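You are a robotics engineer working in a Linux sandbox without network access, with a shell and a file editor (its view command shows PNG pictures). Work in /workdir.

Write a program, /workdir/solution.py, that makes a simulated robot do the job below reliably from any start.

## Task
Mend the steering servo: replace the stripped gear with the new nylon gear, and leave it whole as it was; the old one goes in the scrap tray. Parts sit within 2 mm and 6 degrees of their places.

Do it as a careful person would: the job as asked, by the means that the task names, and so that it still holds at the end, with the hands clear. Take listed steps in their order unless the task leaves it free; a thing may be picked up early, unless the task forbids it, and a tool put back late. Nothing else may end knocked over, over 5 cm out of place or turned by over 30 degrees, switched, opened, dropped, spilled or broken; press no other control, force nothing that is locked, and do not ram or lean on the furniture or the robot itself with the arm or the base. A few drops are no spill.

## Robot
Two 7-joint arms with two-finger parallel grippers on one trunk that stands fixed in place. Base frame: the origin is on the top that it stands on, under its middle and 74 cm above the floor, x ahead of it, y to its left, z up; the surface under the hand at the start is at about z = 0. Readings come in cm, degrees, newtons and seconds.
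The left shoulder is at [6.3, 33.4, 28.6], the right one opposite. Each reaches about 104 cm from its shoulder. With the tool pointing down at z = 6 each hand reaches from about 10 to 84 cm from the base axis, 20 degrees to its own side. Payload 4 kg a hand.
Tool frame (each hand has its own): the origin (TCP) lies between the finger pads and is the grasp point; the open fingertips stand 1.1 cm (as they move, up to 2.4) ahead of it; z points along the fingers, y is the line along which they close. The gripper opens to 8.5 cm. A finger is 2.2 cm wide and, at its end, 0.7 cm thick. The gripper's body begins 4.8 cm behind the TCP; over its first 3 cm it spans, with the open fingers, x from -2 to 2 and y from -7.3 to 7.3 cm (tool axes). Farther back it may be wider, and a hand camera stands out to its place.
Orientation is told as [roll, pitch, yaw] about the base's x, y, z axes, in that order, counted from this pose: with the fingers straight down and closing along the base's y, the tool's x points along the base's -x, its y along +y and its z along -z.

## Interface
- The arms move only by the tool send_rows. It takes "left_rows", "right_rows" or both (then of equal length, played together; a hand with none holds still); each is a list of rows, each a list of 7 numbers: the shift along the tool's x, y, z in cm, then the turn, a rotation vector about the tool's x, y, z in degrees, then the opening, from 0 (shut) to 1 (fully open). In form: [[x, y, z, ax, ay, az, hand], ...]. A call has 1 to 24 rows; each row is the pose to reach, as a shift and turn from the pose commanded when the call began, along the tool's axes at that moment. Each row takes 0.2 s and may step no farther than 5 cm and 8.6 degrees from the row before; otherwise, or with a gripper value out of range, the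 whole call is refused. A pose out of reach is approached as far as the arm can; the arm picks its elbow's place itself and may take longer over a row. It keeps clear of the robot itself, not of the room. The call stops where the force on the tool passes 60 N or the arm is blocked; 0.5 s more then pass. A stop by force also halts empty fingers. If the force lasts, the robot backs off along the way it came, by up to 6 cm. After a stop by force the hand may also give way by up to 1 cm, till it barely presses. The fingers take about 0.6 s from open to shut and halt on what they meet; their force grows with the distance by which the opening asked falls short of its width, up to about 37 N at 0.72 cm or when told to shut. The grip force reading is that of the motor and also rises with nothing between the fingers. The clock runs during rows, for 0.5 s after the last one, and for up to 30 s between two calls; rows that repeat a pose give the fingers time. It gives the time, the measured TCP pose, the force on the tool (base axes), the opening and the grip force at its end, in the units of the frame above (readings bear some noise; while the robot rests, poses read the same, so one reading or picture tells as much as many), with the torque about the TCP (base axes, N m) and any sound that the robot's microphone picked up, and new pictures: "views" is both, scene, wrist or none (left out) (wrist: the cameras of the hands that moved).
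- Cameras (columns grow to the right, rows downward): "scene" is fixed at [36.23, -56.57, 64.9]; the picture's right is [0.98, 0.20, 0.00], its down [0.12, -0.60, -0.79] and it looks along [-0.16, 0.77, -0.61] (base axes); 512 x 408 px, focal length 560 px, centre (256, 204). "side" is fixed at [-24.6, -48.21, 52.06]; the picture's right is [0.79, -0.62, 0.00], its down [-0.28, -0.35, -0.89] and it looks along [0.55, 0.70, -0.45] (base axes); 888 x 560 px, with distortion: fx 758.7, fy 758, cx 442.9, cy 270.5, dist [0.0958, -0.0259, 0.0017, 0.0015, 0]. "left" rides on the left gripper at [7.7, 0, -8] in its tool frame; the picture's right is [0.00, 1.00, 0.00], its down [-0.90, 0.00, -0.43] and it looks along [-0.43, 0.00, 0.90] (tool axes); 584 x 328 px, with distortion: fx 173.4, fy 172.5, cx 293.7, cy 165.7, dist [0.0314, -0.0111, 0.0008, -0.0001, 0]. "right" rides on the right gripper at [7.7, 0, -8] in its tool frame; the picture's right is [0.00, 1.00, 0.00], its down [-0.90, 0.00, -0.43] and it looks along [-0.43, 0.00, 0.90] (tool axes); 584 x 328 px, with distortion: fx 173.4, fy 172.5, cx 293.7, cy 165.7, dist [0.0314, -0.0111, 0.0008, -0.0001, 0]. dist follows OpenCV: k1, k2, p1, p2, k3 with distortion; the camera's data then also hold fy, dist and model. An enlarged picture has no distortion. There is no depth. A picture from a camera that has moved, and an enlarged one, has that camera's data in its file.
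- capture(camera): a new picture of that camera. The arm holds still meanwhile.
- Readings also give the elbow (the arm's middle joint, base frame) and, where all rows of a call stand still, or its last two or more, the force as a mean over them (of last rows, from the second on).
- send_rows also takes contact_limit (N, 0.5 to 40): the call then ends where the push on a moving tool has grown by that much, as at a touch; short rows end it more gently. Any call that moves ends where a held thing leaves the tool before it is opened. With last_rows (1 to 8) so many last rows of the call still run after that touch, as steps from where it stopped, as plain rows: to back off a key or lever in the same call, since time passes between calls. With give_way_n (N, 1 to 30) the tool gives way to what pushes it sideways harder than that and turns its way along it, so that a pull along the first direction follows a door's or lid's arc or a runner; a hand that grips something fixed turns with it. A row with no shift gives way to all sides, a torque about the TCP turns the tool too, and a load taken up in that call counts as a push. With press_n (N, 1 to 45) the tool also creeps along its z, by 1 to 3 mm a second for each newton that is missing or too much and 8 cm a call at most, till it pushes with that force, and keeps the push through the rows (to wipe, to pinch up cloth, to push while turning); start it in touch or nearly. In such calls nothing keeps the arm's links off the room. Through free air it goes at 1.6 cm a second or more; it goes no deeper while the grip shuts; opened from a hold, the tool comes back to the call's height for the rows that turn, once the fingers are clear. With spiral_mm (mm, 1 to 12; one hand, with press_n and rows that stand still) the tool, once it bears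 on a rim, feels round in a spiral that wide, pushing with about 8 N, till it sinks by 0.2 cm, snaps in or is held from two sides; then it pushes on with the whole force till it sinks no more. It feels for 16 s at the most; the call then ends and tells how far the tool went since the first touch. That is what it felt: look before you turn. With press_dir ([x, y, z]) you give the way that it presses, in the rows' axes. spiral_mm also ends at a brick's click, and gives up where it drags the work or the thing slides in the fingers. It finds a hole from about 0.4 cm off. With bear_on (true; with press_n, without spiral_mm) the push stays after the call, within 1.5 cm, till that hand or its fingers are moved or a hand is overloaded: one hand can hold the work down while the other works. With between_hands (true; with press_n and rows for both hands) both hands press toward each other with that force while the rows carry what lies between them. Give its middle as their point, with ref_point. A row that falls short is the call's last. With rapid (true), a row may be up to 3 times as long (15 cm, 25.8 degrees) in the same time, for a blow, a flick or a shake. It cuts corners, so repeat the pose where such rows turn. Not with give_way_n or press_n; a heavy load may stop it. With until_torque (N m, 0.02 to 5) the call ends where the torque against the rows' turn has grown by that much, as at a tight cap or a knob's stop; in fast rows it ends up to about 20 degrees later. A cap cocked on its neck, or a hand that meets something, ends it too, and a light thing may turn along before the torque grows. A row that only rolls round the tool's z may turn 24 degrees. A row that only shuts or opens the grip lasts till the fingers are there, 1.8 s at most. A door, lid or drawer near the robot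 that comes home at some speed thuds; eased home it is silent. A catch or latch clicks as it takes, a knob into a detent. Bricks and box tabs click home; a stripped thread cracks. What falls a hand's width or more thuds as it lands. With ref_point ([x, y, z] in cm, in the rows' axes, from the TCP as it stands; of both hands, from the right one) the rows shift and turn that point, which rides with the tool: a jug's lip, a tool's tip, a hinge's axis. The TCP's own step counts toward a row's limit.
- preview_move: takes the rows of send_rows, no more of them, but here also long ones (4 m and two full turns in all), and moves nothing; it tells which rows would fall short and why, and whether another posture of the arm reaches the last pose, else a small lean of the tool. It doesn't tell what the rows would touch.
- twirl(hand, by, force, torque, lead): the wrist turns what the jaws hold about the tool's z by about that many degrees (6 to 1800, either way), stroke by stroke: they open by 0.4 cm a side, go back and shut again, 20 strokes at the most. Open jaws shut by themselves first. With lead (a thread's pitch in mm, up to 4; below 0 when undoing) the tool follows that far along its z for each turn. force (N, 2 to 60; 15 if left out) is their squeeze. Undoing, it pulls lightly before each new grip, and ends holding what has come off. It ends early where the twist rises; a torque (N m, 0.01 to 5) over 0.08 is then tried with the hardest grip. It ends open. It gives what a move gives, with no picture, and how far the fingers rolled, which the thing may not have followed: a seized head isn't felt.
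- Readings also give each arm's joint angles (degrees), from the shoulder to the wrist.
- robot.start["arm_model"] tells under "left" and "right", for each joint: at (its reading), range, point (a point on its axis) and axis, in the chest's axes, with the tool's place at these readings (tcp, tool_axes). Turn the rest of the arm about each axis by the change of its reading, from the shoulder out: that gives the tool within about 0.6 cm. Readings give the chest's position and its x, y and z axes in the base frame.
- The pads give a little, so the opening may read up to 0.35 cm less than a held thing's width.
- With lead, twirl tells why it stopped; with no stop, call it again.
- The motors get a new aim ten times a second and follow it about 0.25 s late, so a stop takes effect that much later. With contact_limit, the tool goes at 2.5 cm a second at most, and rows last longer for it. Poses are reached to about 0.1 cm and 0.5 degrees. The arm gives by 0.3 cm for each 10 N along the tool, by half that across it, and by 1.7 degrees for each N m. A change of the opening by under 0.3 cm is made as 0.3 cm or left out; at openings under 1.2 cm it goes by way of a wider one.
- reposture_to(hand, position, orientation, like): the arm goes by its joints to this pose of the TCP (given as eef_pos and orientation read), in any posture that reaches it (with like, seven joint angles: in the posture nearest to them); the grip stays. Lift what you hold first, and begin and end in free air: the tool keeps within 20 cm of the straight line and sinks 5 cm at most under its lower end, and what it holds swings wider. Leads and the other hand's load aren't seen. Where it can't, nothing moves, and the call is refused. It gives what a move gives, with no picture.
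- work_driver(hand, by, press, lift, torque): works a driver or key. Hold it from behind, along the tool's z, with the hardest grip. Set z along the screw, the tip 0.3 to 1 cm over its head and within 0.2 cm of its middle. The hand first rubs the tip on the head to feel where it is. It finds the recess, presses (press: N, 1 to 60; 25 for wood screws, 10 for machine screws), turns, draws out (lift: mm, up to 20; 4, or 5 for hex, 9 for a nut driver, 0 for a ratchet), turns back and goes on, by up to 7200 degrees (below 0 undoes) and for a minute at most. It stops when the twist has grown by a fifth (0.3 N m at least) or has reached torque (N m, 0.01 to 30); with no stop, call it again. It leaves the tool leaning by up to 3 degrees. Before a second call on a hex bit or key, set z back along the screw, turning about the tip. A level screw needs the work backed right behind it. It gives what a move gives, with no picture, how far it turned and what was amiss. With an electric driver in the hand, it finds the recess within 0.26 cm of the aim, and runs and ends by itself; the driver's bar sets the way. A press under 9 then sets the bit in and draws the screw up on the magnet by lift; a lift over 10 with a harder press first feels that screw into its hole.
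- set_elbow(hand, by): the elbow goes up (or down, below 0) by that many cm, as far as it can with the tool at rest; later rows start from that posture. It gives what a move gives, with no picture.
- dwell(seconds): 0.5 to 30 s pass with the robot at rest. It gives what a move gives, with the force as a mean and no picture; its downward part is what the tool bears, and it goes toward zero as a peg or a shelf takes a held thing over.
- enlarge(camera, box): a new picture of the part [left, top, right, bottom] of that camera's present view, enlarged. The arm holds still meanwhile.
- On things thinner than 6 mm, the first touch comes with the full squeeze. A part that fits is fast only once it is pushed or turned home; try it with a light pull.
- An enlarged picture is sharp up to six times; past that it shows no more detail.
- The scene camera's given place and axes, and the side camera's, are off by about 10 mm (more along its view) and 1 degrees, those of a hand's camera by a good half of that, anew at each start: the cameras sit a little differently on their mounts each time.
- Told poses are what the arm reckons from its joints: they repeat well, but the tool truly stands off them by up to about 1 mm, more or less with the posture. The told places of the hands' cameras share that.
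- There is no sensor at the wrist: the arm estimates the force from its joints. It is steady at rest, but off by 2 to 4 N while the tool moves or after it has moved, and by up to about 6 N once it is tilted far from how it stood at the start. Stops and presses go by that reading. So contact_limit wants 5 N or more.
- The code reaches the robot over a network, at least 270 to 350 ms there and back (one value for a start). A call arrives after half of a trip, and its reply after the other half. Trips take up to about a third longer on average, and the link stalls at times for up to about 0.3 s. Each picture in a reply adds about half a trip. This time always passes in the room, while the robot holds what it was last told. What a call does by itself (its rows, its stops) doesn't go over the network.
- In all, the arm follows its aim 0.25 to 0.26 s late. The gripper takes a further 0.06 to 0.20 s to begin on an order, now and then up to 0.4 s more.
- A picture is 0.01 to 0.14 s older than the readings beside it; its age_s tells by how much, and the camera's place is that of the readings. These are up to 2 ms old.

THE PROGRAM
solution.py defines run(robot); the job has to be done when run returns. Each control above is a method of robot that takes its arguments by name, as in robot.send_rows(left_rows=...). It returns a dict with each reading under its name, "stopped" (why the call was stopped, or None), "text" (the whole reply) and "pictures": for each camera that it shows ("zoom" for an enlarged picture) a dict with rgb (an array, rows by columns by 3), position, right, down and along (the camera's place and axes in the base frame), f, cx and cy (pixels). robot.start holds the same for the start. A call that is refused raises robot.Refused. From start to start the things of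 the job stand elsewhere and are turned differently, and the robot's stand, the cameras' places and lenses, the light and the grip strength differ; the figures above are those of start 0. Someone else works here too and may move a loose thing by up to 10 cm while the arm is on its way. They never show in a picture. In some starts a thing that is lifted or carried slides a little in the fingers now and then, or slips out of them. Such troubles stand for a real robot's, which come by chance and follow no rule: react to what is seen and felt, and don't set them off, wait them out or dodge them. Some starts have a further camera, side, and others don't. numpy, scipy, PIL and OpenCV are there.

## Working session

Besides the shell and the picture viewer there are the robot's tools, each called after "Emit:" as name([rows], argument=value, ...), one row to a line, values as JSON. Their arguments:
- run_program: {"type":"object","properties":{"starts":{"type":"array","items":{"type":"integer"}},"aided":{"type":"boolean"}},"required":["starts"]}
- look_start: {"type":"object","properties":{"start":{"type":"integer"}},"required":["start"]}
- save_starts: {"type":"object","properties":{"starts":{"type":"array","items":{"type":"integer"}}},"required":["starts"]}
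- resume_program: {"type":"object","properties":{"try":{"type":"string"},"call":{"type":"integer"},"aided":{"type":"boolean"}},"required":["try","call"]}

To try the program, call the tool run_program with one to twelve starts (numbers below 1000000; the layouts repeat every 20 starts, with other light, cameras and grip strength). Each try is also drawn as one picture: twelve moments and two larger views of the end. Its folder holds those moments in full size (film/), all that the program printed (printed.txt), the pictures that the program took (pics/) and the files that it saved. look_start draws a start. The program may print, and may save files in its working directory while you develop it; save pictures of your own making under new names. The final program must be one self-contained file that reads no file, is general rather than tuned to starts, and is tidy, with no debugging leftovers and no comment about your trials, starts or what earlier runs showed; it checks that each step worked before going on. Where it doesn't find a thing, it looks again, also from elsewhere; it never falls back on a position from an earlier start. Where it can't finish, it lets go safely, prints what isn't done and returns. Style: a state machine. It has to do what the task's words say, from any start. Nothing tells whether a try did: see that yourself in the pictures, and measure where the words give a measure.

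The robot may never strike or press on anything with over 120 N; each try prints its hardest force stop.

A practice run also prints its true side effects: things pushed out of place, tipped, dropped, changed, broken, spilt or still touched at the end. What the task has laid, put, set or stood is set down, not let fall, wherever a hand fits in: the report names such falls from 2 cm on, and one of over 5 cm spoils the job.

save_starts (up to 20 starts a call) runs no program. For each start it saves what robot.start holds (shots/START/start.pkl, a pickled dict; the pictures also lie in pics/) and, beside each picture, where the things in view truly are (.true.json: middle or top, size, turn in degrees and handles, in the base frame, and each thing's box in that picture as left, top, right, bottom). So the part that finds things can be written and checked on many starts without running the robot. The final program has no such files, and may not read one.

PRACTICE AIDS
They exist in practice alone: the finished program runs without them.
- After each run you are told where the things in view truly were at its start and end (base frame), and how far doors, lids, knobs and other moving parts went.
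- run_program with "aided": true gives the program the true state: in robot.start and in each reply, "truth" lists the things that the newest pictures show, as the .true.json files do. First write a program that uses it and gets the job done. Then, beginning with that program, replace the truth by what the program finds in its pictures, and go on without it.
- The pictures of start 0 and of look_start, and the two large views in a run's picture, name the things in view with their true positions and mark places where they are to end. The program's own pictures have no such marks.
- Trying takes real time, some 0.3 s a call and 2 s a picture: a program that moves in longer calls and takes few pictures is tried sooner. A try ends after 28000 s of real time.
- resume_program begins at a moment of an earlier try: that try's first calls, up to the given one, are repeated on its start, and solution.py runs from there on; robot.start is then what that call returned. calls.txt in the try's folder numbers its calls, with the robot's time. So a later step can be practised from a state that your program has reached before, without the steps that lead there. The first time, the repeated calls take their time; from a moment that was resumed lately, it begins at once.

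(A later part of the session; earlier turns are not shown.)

```bash
cd /workdir && cat src/50_bench.py
```

```text
# ---------------------------------------------------------------------------
# What is known of the bench, and the choice of grasps and places
# ---------------------------------------------------------------------------

TRAVEL_HEIGHT = 14.0
LEAFLET_FOOT = 12.0         # the leaflet and the wall, from the board's middle line
LEAFLET_SLOPE = 0.6
WALL = 31.0
JAW_PLAY = 1.1
HOPELESS = 100.0
TRAY_CREEP = (24.0, 48.0)   # a tray that has crept round by this much is turned back
TRAY_TURN = 20.0


@dataclass
class Plan:
    grasp: Pose     # the hand, in the frame of the part
    berth: Pose     # where the part is to end, in the frame of its host or of the base
    lift: float     # how far short of that the hand has to stop, for the fingers' sake


class Bench:
    def __init__(self):
        self.board = None
        self.servo = Thing("servo", servo_model())
        self.tray = Thing("scrap tray", tray_model(),
                          Handling(vec(0, 0, 0), 0.5, 2.1, 0.6, 0.32, 360.0))
        self.peg = Thing("peg", peg_model())
        gear = Handling(vec(0, 0, DECK), 1.7, 0.7, 0.48, 2.3, 10.0, 30.0)
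        self.nylon = Thing("nylon gear", gear_model((245, 243, 231)), gear)
        self.stripped = Thing("stripped gear", gear_model((114, 86, 56)), gear)
        self.output = Thing("output gear", output_gear_model(),
                            Handling(vec(PIN_SPACING, 0, DECK), 1.35, 1.28, 0.6, 2.3, 10.0))
        self.cover = Thing("gear cover", cover_model(),
                           Handling(vec(-0.2, 0, 4.08), 3.6, 1.5, 1.0, 3.5, 360.0, snaps=True))
        self.horn = Thing("servo horn", horn_model(),
                          Handling(vec(PIN_SPACING, 0, 6.79), 0.9, 1.04, 0.72, 2.58, 45.0))
        self.parts = [self.horn, self.cover, self.output, self.stripped, self.nylon]
        self.things = [self.servo, self.tray, self.peg, *self.parts]
        for part in self.parts[:-1]:
            part.host, part.place = self.servo, part.home
        self.spoilt_spots = []
        self.tray_at_first = None

    def ends(self):
        """Each part with the place where it is to end, in the order of the work."""
        return [(self.stripped, self.tray),
                *((part, self.servo) for part in (self.nylon, self.output, self.cover, self.horn))]

    def next_step(self):
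        """The part that is to move next, and its new host; with no host it goes on the board."""
        steps = [(part, host) for part, host in self.ends() if part.host is not host]
        if self.nylon.host is not self.servo:
            aside = {self.output: self.peg, self.stripped: self.tray}
            steps = [(part, aside.get(part)) for part in self.seated()] + steps
        if not steps:
            return self.tray if self.tray_turn() else None, None
        strays = [(part, None) for part in self.parts if part is not steps[0][0] and self.in_the_way(part)]
        return (strays + steps)[0]

    def tray_turn(self):
        """How far to turn the tray back: tipped over the board's edge, it creeps during the work."""
        first, now = self.tray_at_first, self.tray.pose
        angle = wrap(first.yaw - now.yaw, 180)
        crept = norm(first.pos - now.pos) < 4.5 and TRAY_CREEP[0] < abs(angle) < TRAY_CREEP[1]
        return np.copysign(TRAY_TURN, angle) if crept else 0.0

    def lost(self):
        return [thing for thing in self.things if not thing.place]

    def seated(self):
        return [part for part in self.parts if part.host is self.servo]

    def appearance(self, thing):
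        """The thing's model; that of the servo takes in the parts that sit in it."""
        model = thing.model
        for part in self.seated() if thing is self.servo else ():
            shapes = (shape.plus(part.model.plain, part.home.pos)
                      for shape in (model.plain, model.outline, model.detail))
            model = Model(*shapes, part.model.colour if part is self.cover else model.colour)
        return model

    def solids(self, near, without=()):
        return [(thing.pose, thing.model.blocks) for thing in self.things
                if thing.pose and thing not in without and norm(thing.pose.pos - near) < 22]

    def ground(self, points):
        inside = (np.abs(self.board.into(points)[..., :2]) < BOARD_HALF).all(-1)
        return BOARD_TOP * inside

    def supports(self, point):
        """The heights of the surfaces on which a part near the point may lie."""
        around = at_height(point, 0) + 1.5 * heading(np.arange(0, 360, 90))
        heights = set(self.ground(around))
        for thing in (self.servo, self.tray, self.cover):
            for block in thing.model.blocks[:3] if thing.pose else ():
                top = thing.pose.out(block.centre + block.half * UP)[2]
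                if block.distance(thing.pose.into(at_height(point, top))) < 1.0:
                    heights.add(round(top, 1))
        return sorted(heights)

    def propped(self, view, rim, yaw):
        """The tray, flat or tipped over the board's edge, where the view shows its rim's middle."""
        pixel, top = view.project(rim), self.tray.model.height * UP
        base = grid(*(np.linspace(-half, half, 17) for half in TRAY_RIM[:2]), 0.0).reshape(-1, 3)
        base = base @ turn(yaw * UP).T
        pose = Pose.of(at_height(rim, BOARD_TOP / 2), yaw)
        for _ in range(2):
            place = view.ground(pixel, pose.out(top)[2]) - pose.rot @ top
            x, y, z = linprog(UP, -base - UP, -self.ground(place + base), bounds=(None, None)).x
            pose = Pose.of(at_height(place, z), yaw, np.degrees(vec(y, -x, 0)))
        return view.slid(pose.shifted(rim - pose.out(top)), rim, z)

    def promise(self, thing, strength, point):
        """How likely it is that a spot of the right colour is the thing."""
        taken = any(other.pose and norm((other.middle - point)[:2]) < other.model.radius
                    for other in self.things if other is not thing)
        far = 0.0 if thing.last_seen is None else norm((point - thing.last_seen)[:2])
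        beyond = self.board.into(point)[1] > LEAFLET_FOOT
        return strength * np.exp(-far / 20) * (0.4 if taken else 1.0) * (0.2 if beyond else 1.0)

    def mistaken(self, part, view, pose, cover):
        """Whether what fits as the part is something else, going by its place and its colour."""
        wheels = [other.pose.out(other.handling.grip * UP) for other in self.parts
                  if other.pose and other.model.round and other is not part]
        wheels += [self.servo.pose.out(BRASS_GEAR)] if self.servo.pose else []
        if part.model.round and any(norm(pose.out(part.handling.grip * UP) - wheel) < 1.0
                                    for wheel in wheels):
            return True
        if part.pose:
            return False
        body = pose.out(part.model.core)
        shown = view.clear(body, cover)
        if shown.mean() < 0.25:
            return True
        warmth = vec(1, -1, 0)
        seen = np.median(view.colours(body[None, shown])[0] @ warmth)
        wanted = tint(part.model.colour) @ warmth
        return abs(seen - wanted) > 0.3 + 0.5 * abs(wanted)

    def lying(self, thing, view, point):
        """Every way in which the thing may lie where the view shows the point."""
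        if thing is self.tray:
            outward = self.board.rot @ (np.sign(self.board.into(point)) * vec(1, 1, 0))
            return [self.propped(view, point + shift * outward, yaw)
                    for shift in (-1.0, 1.0) for yaw in range(0, 180, 6)]
        model, poses = thing.model, []
        for tilt in model.tilts:
            step = 6 if not model.round else 360 if tilt in (0, 180) else 24
            for yaw in range(0, 360, step):
                poses.append(Pose.of((0, 0, 0), yaw, tilt * heading(yaw)))
        heights = [BOARD_TOP] if thing in (self.servo, self.peg) else self.supports(point)
        guesses = []
        for pose in (model.resting(pose, height) for pose in poses for height in heights):
            middle = pose.out(model.height / 2 * UP)
            guesses.append(pose.shifted(view.ground(view.project(point), middle[2]) - middle))
        return guesses

    def level(self, part, pose):
        """The height of the seat or the surface on which the part stands upright, if it does."""
        seats = (self.servo, part.home.pos), (self.peg, PEG_SHOULDER * UP)
        places = [host.pose.out(seat) for host, seat in seats if host.pose]
        places.append(at_height(pose.pos, self.ground(pose.pos)))
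        heights = [place[2] for place in places if norm(place - pose.pos) < 0.35]
        return heights[0] if heights and pose.tilt < 5 else None

    def settle(self, thing, pose):
        """Notes the thing's pose, and what it sits in or on."""
        thing.put(Pose(pose.pos) if thing is self.peg else pose)
        if thing is self.tray:
            self.tray_at_first = self.tray_at_first or pose
        if thing not in self.parts:
            return
        if self.servo.pose:
            off = (self.servo.pose @ thing.home).inverse() @ pose
            spin = 0.0 if thing.model.round else off.yaw
            if norm(off.pos) < 0.18 and off.tilt < 4 and abs(spin) < 4:
                thing.put(pose, self.servo)
        if self.peg.pose and norm(self.peg.pose.into(pose.pos) - PEG_SHOULDER * UP) < 0.4:
            thing.put(pose, self.peg)
        if self.tray.pose:
            inside = self.tray.pose.into(thing.middle)
            if (np.abs(inside[:2]) < TRAY_RIM[:2]).all() and inside[2] < 2.0:
                thing.put(pose, self.tray)

    def in_the_way(self, part):
        """Whether a loose part lies on the servo or close beside it."""
        if part.host or not part.pose:
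            return False
        corners = self.servo.pose.into(part.pose.out(part.model.corners))
        return Block((5.0, 3.6), 0, 12).distance(corners).min() < 0

    def room(self, points):
        """How far the points stay from the leaflet and the wall behind it."""
        _, y, z = self.board.into(points).T
        return (np.minimum(LEAFLET_FOOT + LEAFLET_SLOPE * z, WALL) - y).min()

    def crowding(self, points, without=()):
        """A cost that grows as the points come near anything."""
        solids = self.solids(points.mean(0) * vec(1, 1, 0), without)
        solids.append((self.board, [Block(BOARD_HALF, 0, BOARD_TOP)]))
        low = points[points[:, 2] < TRAVEL_HEIGHT - 2]
        gaps = [self.room(points) / 3]
        for frame, blocks in solids if len(low) else ():
            local = frame.into(low)
            gaps += [block.distance(local).min() for block in blocks]
        gaps = np.array(gaps)
        return 1.5 * (np.maximum(1.4 - gaps, 0) ** 2).sum() + HOPELESS * (gaps.min() < 0.02)

    def free_spots(self, part, hands):
        """The roomiest places on the board, handy to the servo, that the hands can reach."""
        reach = BOARD_HALF - part.model.radius - 1.5
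        points = self.board.out(grid(*(np.arange(-r, r, 0.5) for r in reach), BOARD_TOP)).reshape(-1, 3)
        gap = np.full(len(points), 5.0 + part.model.radius)
        for thing in self.things:
            if thing.pose and thing is not part and not isinstance(thing.host, Hand):
                local = thing.pose.into(points) * vec(1, 1, 0)
                half = np.abs(thing.model.corners[:, :2]).max(0)
                gap = np.minimum(gap, Block(half, -1, 1).distance(local))
        if part is self.horn and self.cover.host is self.servo:
            reserved = self.free_spots(self.cover, hands)[0]
            gap = np.minimum(gap, norm(points - reserved) - self.cover.model.radius)
        cost = 0.08 * norm(points - self.servo.pose.pos) - gap + HOPELESS * (gap < part.model.radius)
        for hand in hands:
            cost += 0.5 * np.maximum(30 - norm((points - hand.shoulder)[:, :2]), 0)
        for spot in self.spoilt_spots:
            cost += HOPELESS * (norm(points - spot) < 3)
        first = points[cost.argmin()]
        return [first, points[(cost + HOPELESS * (norm(points - first) < 5)).argmin()]]

    def berths(self, part, host, hands):
        """The poses in which the part may be left on that host, each with a cost."""
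        if part is self.tray:
            return [(0.0, part.pose.spun(self.tray_turn()))]
        if host is self.servo:
            home = self.servo.pose @ part.home
            return [(2.0 * bool(spin % part.handling.alike), home.spun(spin))
                    for spin in np.arange(0, 360, part.handling.pitch)]
        if host:
            places = [host.pose.out((PEG_SHOULDER if host is self.peg else TRAY_FLOOR + 0.4) * UP)]
        else:
            places = self.free_spots(part, hands)
        return [(rank, Pose.of(place, part.pose.yaw + spin))
                for rank, place in enumerate(places) for spin in range(0, 360, 20)]

    def grasps(self, part):
        """The poses in which a hand may take the part, each with a cost."""
        pose, handling = part.pose, part.handling
        tips = finger_blocks(handling.width)
        tips = np.vstack([tips[1].corners(), tips[4].corners()])
        centre, tipped = pose.out(handling.grip * UP), part.model.round and pose.tilt > 8
        if part is self.tray:
            frames = [pose @ Pose.of(at_height(TRAY_RIM * heading(wall), handling.grip), wall + spin)
                      for wall in range(0, 360, 90) for spin in (90, -90)]
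        elif tipped:
            frames = [Pose.of(centre, bearing(pose.axis) + spin, pose.lean / 2) for spin in (0, 180)]
        else:
            spins = np.arange(0, 360, 10) - part.home.yaw if part.model.round else (0, 180)
            frames = [Pose(centre, pose.spun(spin).rot) for spin in spins]
        for frame in frames:
            for lean in (0, 6, -6) if tipped else (0, 12, -12, 22, -22):
                for shift in (0, 0.4, -0.4):
                    grasp = frame @ Pose(rot=turn((0, lean, 0)))
                    grasp = grasp @ Pose((shift, 0, fingertip(handling.width) - handling.depth))
                    lowest = min(pose.into(grasp.out(tips))[:, 2].min(),
                                 grasp.out(tips)[:, 2].min() - pose.out(part.model.corners)[:, 2].min())
                    lift = max(0.2 - lowest, 0)
                    yield 1.2 * abs(shift) + 4 * lift, grasp.shifted(lift * grasp.axis)

    def plan(self, hand, part, host, hands):
        """The best way for the hand to take the part to the host, or None if there is none."""
        points = hand_points(part.handling.width, part.handling.width + JAW_PLAY)

        def cost(pose, start):
            return (hand.strain(pose) + self.crowding(pose.out(points), [part])
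                    + abs(hand.twist(pose) - hand.twist(start)) / 150)

        held = part.host is hand
        if held:
            grasps = [(0.0, hand.pose)]
        else:
            grasps = sorted(((extra + cost(grasp, hand.aim), grasp) for extra, grasp in self.grasps(part)),
                            key=lambda option: option[0])
            grasps = [option for option in grasps if option[0] < HOPELESS][:120]
        firm = not held or (part.handling.snaps and host is self.servo)
        berths = [(extra + 4 * lift, berth, lift) for extra, berth in self.berths(part, host, hands)
                  for lift in ((0.0,) if firm else (0.0, 0.3, 0.6, 0.9))]
        options, costs = [], {}
        for grasp_cost, grasp in grasps:
            hold = part.pose.inverse() @ grasp
            for extra, berth, lift in berths:
                goal = berth.shifted(lift * UP) @ hold
                key = (*np.round(goal.pos, 1), *np.round(goal.rot[:2].ravel() * 30))
                if key not in costs:
                    costs[key] = cost(goal, goal)
                total = grasp_cost + extra + costs[key] + abs(hand.twist(goal) - hand.twist(grasp)) / 150
                options.append((total, grasp, goal, Plan(hold, berth, lift)))
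        for total, grasp, goal, way in sorted(options, key=lambda option: option[0]):
            if total > HOPELESS:
                break
            if (held or hand.reaches(grasp, TRAVEL_HEIGHT)) and hand.reaches(goal, TRAVEL_HEIGHT):
                way.berth = host.pose.inverse() @ way.berth if host else way.berth
                return way
        return None
```

```bash
cd /workdir && cat src/60_machine.py
```

```text
# ---------------------------------------------------------------------------
# The job
# ---------------------------------------------------------------------------

SURE_FIT = 0.42             # the share of a model's edges that must show in a picture
LOOK_HEIGHT = 20.0
OVERVIEW_HEIGHT = 28.0
REST_HEIGHT = 45.0
SEATED = 0.2                # a part that stops less than this short of its seat is in it
SNAP_FORCES = (26, 32, 38)
HEAVY = 5.5                 # more load than this is no loose part
MOST_SETBACKS = 25
MOST_STATES = 320


class State(Enum):
    SURVEY = auto()         # find the board, and move the other hand out of the way
    CHOOSE = auto()         # decide what comes next
    SEARCH = auto()         # find a thing whose place is not known
    CALIBRATE = auto()      # learn how the camera sits on the working hand
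    PLAN = auto()           # choose the grasp and the place to go
    SWAP = auto()           # let the other hand take over the work
    APPROACH = auto()       # go over the part and measure it
    GRASP = auto()          # take it and draw it free
    CARRY = auto()          # bring it over its place and measure that
    ALIGN = auto()          # hold it just over its place and measure it again
    LAY = auto()            # lower it till it lies on the board or in the tray
    INSERT = auto()         # or lower it onto its pin till it is seated
    SNAP = auto()           # press the cover till it snaps home
    STRAIGHTEN = auto()     # turn the tray back, if it has crept round
    RELEASE = auto()        # let go, and see that it is where it should be
    INSPECT = auto()        # look over the finished work
    RECOVER = auto()        # get clear after a setback
    ABANDON = auto()        # set down what is in the hand
    WITHDRAW = auto()       # take the hand away
    REPORT = auto()
    DONE = auto()


AFTER_SETBACK = {State.SURVEY: State.WITHDRAW, State.RECOVER: State.CHOOSE,
                 State.ABANDON: State.WITHDRAW, State.WITHDRAW: State.REPORT}


class Stuck(Exception):
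    """The job cannot go on."""


class Repair:
    def __init__(self, robot):
        self.robot = robot
        self.bench = Bench()
        self.hand, self.other = Hand(robot, "right"), Hand(robot, "left")
        self.part = self.host = self.way = None     # what goes where (no host: the board), and how
        self.handled = set()
        self.swaps = 0                              # since a part was last moved

    def run(self):
        state, setbacks, count = State.SURVEY, 0, 0
        while state is not State.DONE:
            count += 1
            try:
                if state is State.CHOOSE and (setbacks > MOST_SETBACKS or count > MOST_STATES):
                    raise Stuck("too many attempts")
                state = getattr(self, state.name.lower())()
            except (Setback, self.robot.Refused) as setback:
                print(f"{state.name}: {setback}")
                setbacks += 1
                state = AFTER_SETBACK.get(state, State.RECOVER)
            except Stuck as reason:
                print(f"{state.name}: {reason}")
                state = State.ABANDON

    # -- the states

    def survey(self):
        pictures = self.robot.start["pictures"]
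        views = [View(pictures[name]) for name in ("right", "left", "scene", "side") if name in pictures]
        self.bench.board = next(filter(None, map(find_board, views)), None)
        for azimuth in (50, 30, 70):
            if not self.bench.board:
                point = at_height(self.hand.shoulder + 42 * heading(azimuth), REST_HEIGHT)
                self.hand.travel(Pose.of(point, azimuth - 120), REST_HEIGHT)
                self.bench.board = find_board(self.hand.look())
        if not self.bench.board:
            raise Stuck("the repair board is nowhere to be seen")
        self.rest(self.other)
        return State.CHOOSE

    def choose(self):
        if self.bench.servo.pose and not self.hand.calibrated:
            return State.CALIBRATE
        if self.bench.lost():
            return State.SEARCH
        if not self.holding():
            self.part, self.host = self.bench.next_step()
        return State.PLAN if self.part else State.INSPECT

    def search(self):
        bench, thing = self.bench, self.bench.lost()[0]
        if thing.last_seen is not None and self.find_at(thing, thing.last_seen):
            return State.CHOOSE
        model = bench.appearance(thing)
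        stations = (4, -3, None), (14, -6, 70), (-10, -4, -70), (18, -8, -70), (0, -8, 70), (-18, -6, 0)
        for x, y, twist in stations:
            self.stand(bench.board.out((x, y, 0)), OVERVIEW_HEIGHT, twist)
            view = self.hand.look()
            bench.board = find_board(view) or bench.board
            places = spots(view, bench.board, model, BOARD_TOP + 0.6 * model.height)
            for _, point in sorted(places, key=lambda place: -bench.promise(thing, *place))[:3]:
                if self.find_at(thing, point):
                    return State.CHOOSE
        raise Stuck(f"the {thing.name} is nowhere to be seen")

    def calibrate(self):
        hand, servo = self.hand, self.bench.servo
        model, sightings, misfit = self.bench.appearance(servo), [], 0.0
        first = np.copysign(110, hand.twist(hand.aim))
        for count, twist in enumerate(np.linspace(first, -first, 5)):
            self.stand(servo.pose.pos, TRAVEL_HEIGHT + 6 * (count % 2), twist)
            view = hand.look(servo.middle, model.radius + 2)
            guesses = [servo.pose.spun(spin) for spin in (0, -3, 3)]
            fit = locate(model, view, guesses, 2.0, (1.0, 1.5))
            if fit.share > SURE_FIT:
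                sightings.append((Match(model.detail, fit.pose, view, 0.05, 0.015), fit.pose))
                hand.mount, pose, misfit = solve_mount(sightings)
                servo.put(pose)
        if len(sightings) < 4 or misfit > 0.15:
            hand.mount = Pose()
            servo.lose()
            raise Setback(f"the views of the {hand.side} camera do not agree")
        hand.calibrated = True
        return State.CHOOSE

    def plan(self):
        bench, held = self.bench, self.holding()
        hosts = [self.host]
        if held and self.part is bench.output:
            hosts.append(bench.peg)
        if held or self.swaps or self.host is bench.peg:
            hosts.append(None)
        for host in dict.fromkeys(hosts):
            hands = [self.hand] if host is self.host else [self.hand, self.other]
            self.way = bench.plan(self.hand, self.part, host, hands)
            if self.way:
                self.host = host
                return State.CARRY if held else State.APPROACH
        if held or self.swaps > 2:
            raise Stuck(f"there is no way to move the {self.part.name}")
        return State.SWAP

    def swap(self):
        self.rest(self.hand)
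        self.hand, self.other = self.other, self.hand
        self.hand.barred = []
        self.swaps += 1
        return State.CHOOSE

    def approach(self):
        hand, part = self.hand, self.part
        planned = part.pose
        self.go(self.grasp_pose(), TRAVEL_HEIGHT)
        hand.jaws(part.handling.width + JAW_PLAY)
        self.measure_with_host(part)
        if not differ(part.pose, planned) and self.grasp_pose().pos[2] < TRAVEL_HEIGHT - 7:
            hand.move(self.grasp_pose().shifted(4 * UP))
            self.measure(part)
        return State.CHOOSE if differ(part.pose, planned) else State.GRASP

    def grasp(self):
        hand, part = self.hand, self.part
        goal, width = self.grasp_pose(), part.handling.width
        hand.move(goal.shifted(2.5 * UP), 1.0)
        if hand.sink(2.5, 0.3) and hand.pose.pos[2] > goal.pos[2] + 0.15:
            raise Setback(f"the fingers met something on their way to the {part.name}")
        hand.jaws(width - 1.0)
        self.handled.add(part)
        if abs(hand.opening - width) > 0.25:
            part.lose()
            raise Setback(f"the fingers did not close on the {part.name}")
        if part is self.bench.tray:
            return State.STRAIGHTEN
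        pose, host = part.pose, part.host
        part.put(pose, hand)
        if host and part.handling.snaps and not self.comes_free():
            part.put(pose, host)
            raise Setback(f"the {part.name} does not come free")
        hand.rise(goal.pos[2] + part.handling.entry + 0.4, 0.25)
        hand.rise(TRAVEL_HEIGHT, 1.5)
        return State.CARRY

    def carry(self):
        hand, planned = self.hand, self.berth_pose()
        self.keep_hold()
        self.go(self.set_pose() @ Pose((self.part.model.radius - 1.2, 0, 0)), TRAVEL_HEIGHT)
        self.keep_hold()
        if self.host:
            self.measure(self.host)
        else:
            self.see_room(planned)
        self.measure(self.part)
        moved = differ(self.berth_pose(), planned, 1.5, 8.0)
        slid = differ(self.part.place.inverse(), self.way.grasp, 0.5, 5.0)
        return State.CHOOSE if moved or slid else State.ALIGN

    def align(self):
        hand, part, bench = self.hand, self.part, self.bench
        entries = {bench.servo: part.handling.entry, bench.peg: PEG_ENTRY}
        hover = (entries.get(self.host, 2.4) + 0.6 - self.way.lift) * UP
        planned = self.set_pose()
        hand.move(planned.shifted(hover), 1.5)
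        self.keep_hold()
        self.measure(part)
        if differ(self.set_pose(), planned):
            raise Setback(f"the {part.name} slid in the fingers")
        hand.move(self.set_pose().shifted(hover), 0.3)
        hand.sounds = ""
        return State.INSERT if self.host in entries else State.LAY

    def lay(self):
        hand = self.hand
        rocks = bool(self.host) and self.host.pose.tilt > 3
        touched = hand.sink(self.gap() - 0.4, 0.2) or rocks or hand.sink(2.4, 0.12)
        self.keep_hold()
        if not touched or self.gap() > 0.8:
            raise Setback(f"the {self.part.name} did not come to rest in its place")
        return State.RELEASE

    def insert(self):
        hand, part = self.hand, self.part
        snaps = part.handling.snaps and self.host is self.bench.servo
        hand.sink(self.gap() + (0.0 if self.way.lift else 0.6), 0.12)
        self.keep_hold()
        if self.gap() > SEATED:
            hand.press(8)
            for _ in range(2):
                if self.gap() > SEATED:
                    hand.press(10, spiral_mm=3)
                    hand.press(8, at_height(self.set_pose().pos - hand.pose.pos, 0))
            hand.ease_off()
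            self.keep_hold()
        if self.gap() > SEATED and "snap" not in hand.sounds:
            raise Setback(f"the {part.name} stopped {self.gap():.1f} cm short of its seat")
        return State.SNAP if snaps else State.RELEASE

    def snap(self):
        for force in SNAP_FORCES:
            if "snap" not in self.hand.sounds:
                self.hand.press(force)
        self.hand.ease_off()
        if "snap" not in self.hand.sounds and self.comes_free():
            raise Setback(f"the {self.part.name} did not snap home")
        return State.RELEASE

    def straighten(self):
        hand, tray = self.hand, self.bench.tray
        goal = hand.aim.swung(self.bench.tray_turn() * tray.pose.axis, tray.pose.pos)
        hand.rise(hand.aim.pos[2] + tray.handling.entry, 0.2)
        hand.move(goal.shifted(tray.handling.entry * UP), 0.2)
        hand.move(goal.shifted(0.2 * UP), 0.2)
        return State.RELEASE

    def release(self):
        hand, part = self.hand, self.part
        part.put(self.berth_pose(), self.host)
        hand.jaws(part.handling.width + JAW_PLAY)
        hand.rise(hand.aim.pos[2] + 2.5, 0.6)
        hand.rise(TRAVEL_HEIGHT)
        self.measure_with_host(part)
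        if self.host and part.host is not self.host:
            raise Setback(f"the {part.name} is not where it should be")
        self.swaps = 0
        return State.CHOOSE

    def inspect(self):
        bench = self.bench
        self.hand.jaws(FULL_OPENING)
        for things in ((bench.tray, bench.stripped), (bench.servo, bench.cover, bench.horn)):
            self.stand(things[0].pose.pos, TRAVEL_HEIGHT + 2)
            for thing in things:
                self.measure(thing)
        return State.CHOOSE if bench.next_step()[0] else State.WITHDRAW

    def recover(self):
        hand = self.hand
        if not self.holding():
            hand.jaws(max(hand.asked, hand.opening + JAW_PLAY * (hand.opening > hand.asked + 0.3)))
        hand.aim = hand.pose
        hand.rise(TRAVEL_HEIGHT, 0.5)
        return State.CHOOSE

    def abandon(self):
        hand = self.hand
        if self.holding():
            self.host, self.way = None, self.bench.plan(hand, self.part, None, [hand])
            if self.way:
                self.go(self.set_pose(), TRAVEL_HEIGHT)
        return State.WITHDRAW

    def withdraw(self):
        hand = self.hand
        if self.holding():
            hand.sink(hand.aim.pos[2], 0.2)
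            self.part.lose()
            hand.jaws(hand.opening + JAW_PLAY)
        hand.rise(OVERVIEW_HEIGHT, 2.0)
        return State.REPORT

    def report(self):
        undone = [f"the {part.name} is not in the {host.name}" for part, host in self.bench.ends()
                  if part.host is not host]
        print("Not done: " + "; ".join(undone) if undone else "The servo is mended.")
        return State.DONE

    # -- moving

    def grasp_pose(self):
        return self.part.pose @ self.way.grasp

    def berth_pose(self):
        if not self.host:
            return self.way.berth
        pose = self.host.pose @ self.way.berth
        return Pose.of(pose.pos, pose.yaw)

    def set_pose(self):
        return self.berth_pose().shifted(self.way.lift * UP) @ self.part.place.inverse()

    def gap(self):
        """How far the part in the hand is above its place."""
        return self.hand.pose.pos[2] - self.set_pose().pos[2]

    def go(self, pose, height):
        """Brings the hand over the pose, to that height."""
        goal = Pose(at_height(pose.pos, height), pose.rot)
        try:
            self.hand.travel(goal, max(self.hand.aim.pos[2], height))
        except Shortfall:
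            self.hand.barred.append(pose)
            raise

    def stand(self, point, height, twist=None):
        """Brings the hand over the point, or as near as it can get, for a look."""
        hand, options = self.hand, []
        twist = hand.twist(hand.aim) if twist is None else twist
        points = hand_points(FULL_OPENING)
        for offset in (vec(0, 0, 0), *(7 * heading(np.arange(0, 360, 60)))):
            place = at_height(point + offset, height)
            for roll in (twist, *range(-120, 121, 30)):
                pose = Pose.of(place, bearing(place - hand.shoulder) + roll - 180)
                cost = hand.strain(pose) + self.bench.crowding(pose.out(points), [self.part])
                options.append((cost + norm(offset) / 4 + abs(roll - twist) / 60, pose))
        for cost, pose in sorted(options, key=lambda option: option[0]):
            if cost < HOPELESS and hand.reaches(pose, hand.aim.pos[2]):
                self.go(pose, height)
                return True
        return False

    def rest(self, hand):
        """Lifts the hand and swings it away from the board, clear of the wall."""
        board, options = self.bench.board, []
        hand.rise(REST_HEIGHT)
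        twist, points = np.clip(hand.twist(hand.aim), -120, 120), hand_points(FULL_OPENING)
        for azimuth in range(-75, 76, 15):
            place = at_height(hand.shoulder + 25 * heading(azimuth), REST_HEIGHT)
            pose = Pose.of(place, azimuth + twist - 180)
            room = [self.bench.room(step.out(points)) for step in hand.route(hand.aim, pose, 5.0, 20.0)]
            if min(room) > min(room[0], 4.0) - 1.0 and room[-1] > 3.0:
                options.append((Block(BOARD_HALF, 0, 100).distance(board.into(place)), pose))
        for _, pose in sorted(options, key=lambda option: -option[0]):
            if hand.reaches(pose, REST_HEIGHT):
                return hand.move(pose)

    def holding(self):
        """Whether the part is in the hand; one that has left it is lost."""
        part = self.part
        if part and part.host is self.hand and self.hand.opening < part.handling.width - 0.4:
            part.lose()
        return bool(part) and part.host is self.hand

    def keep_hold(self):
        if not self.holding():
            raise Setback(f"the {self.part.name} left the fingers")

    def comes_free(self):
        """Pulls at the part; one that is fast to the servo is lowered again."""
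        hand, start = self.hand, self.hand.aim
        hand.sounds = ""
        hand.rise(start.pos[2] + 1.25, 0.25)
        if "pop" in hand.sounds or hand.load < HEAVY:
            return True
        hand.move(start, 0.25)
        return False

    # -- looking

    def fit(self, thing, view, guesses, radius):
        """Fits the thing to the view and notes its place; says whether it was there."""
        bench, held = self.bench, thing.host is self.hand
        model = bench.appearance(thing)
        cover = bench.solids(guesses[0].pos, [thing, *(bench.seated() if thing is bench.servo else ())])
        flat = thing in (bench.servo, bench.peg) and self.hand.calibrated
        view = view.yellow_outline() if thing is bench.tray else view
        fit = locate(model, view, guesses, radius, FLAT if flat else FREE, cover)
        if thing is bench.tray and fit.pose:
            guess = bench.propped(view, fit.pose.out(model.height * UP), fit.pose.yaw)
            propped = locate(model, view, [guess], 0.6, PROPPED, cover)
            close = propped.pose and propped.pose.angle_to(fit.pose) < 8
            fit = propped if close and propped.share > 0.7 * fit.share else fit
        pose = fit.pose
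        if fit.share < SURE_FIT or thing in bench.parts and bench.mistaken(thing, view, pose, cover):
            return False
        if held:
            thing.put(pose, self.hand)
            return True
        level = bench.level(thing, pose) if thing in bench.parts else None
        if level is not None:
            upright = Pose.of(pose.pos, pose.yaw)
            middle = thing.handling.grip * UP
            upright = upright.shifted(pose.out(middle) - upright.out(middle))
            upright = view.slid(upright, pose.out(middle), level)
            pose = refine(model.detail, view, upright, FLAT, FINE_STAGES, cover).pose
        bench.settle(thing, pose)
        if thing.host is bench.servo and thing not in self.handled and model.round:
            thing.home = Pose.of(thing.handling.seat, thing.place.yaw)
            bench.nylon.home = bench.stripped.home
        return True

    def measure(self, thing):
        """Looks closely at a thing, where it is believed to be."""
        pose, middle = thing.pose, thing.middle
        view = self.hand.look(middle, thing.model.radius + 1.0)
        if thing is not self.bench.tray and self.fit(thing, view, [pose], 0.6):
            return
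        if thing.host is self.hand:
            axes, grip = self.hand.pose.rot, pose.out(thing.handling.grip * UP)
            guesses = [pose.swung(axes @ vec(roll, pitch, 0), grip)
                       for roll in range(-24, 25, 8) for pitch in range(-40, 41, 8)]
            if not self.fit(thing, view, guesses, 1.5) and self.host in (self.bench.servo, self.bench.peg):
                self.host = None
                raise Setback(f"the {thing.name} cannot be made out in the fingers")
        elif not self.fit(thing, view, self.bench.lying(thing, view, middle), 2.0):
            thing.lose()
            raise Setback(f"the {thing.name} is not where it was")

    def measure_with_host(self, part):
        """Measures a part, after what it sits in; the peg cannot be seen under its gear."""
        if part.host and part.host is not self.bench.peg:
            self.measure(part.host)
        self.measure(part)

    def find_at(self, thing, point):
        if not self.stand(point, LOOK_HEIGHT):
            return False
        view = self.hand.look(point, thing.model.radius + 3.0)
        return self.fit(thing, view, self.bench.lying(thing, view, point), 2.5)

    def see_room(self, berth):
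        """Makes sure that nothing has come to lie where the part is to be set down."""
        bench, step = self.bench, 0.2
        view = self.hand.look(berth.pos, self.part.model.radius + 2.0)
        half = self.part.model.corners[:, :2].max(0) + 0.5
        points = berth.out(grid(*(np.arange(-h, h, step) for h in half), 0.0))
        shown = view.clear(points.reshape(-1, 3), bench.solids(berth.pos)).reshape(points.shape[:2])
        if (~bluish(view.colours(points)))[shown].sum() * step ** 2 > 1.5:
            bench.spoilt_spots.append(berth.pos)
            raise Setback("the spot on the board is not free")


def differ(pose, other, distance=0.4, angle=4.0):
    return norm(pose.pos - other.pos) > distance or pose.angle_to(other) > angle


def run(robot):
    Repair(robot).run()
```

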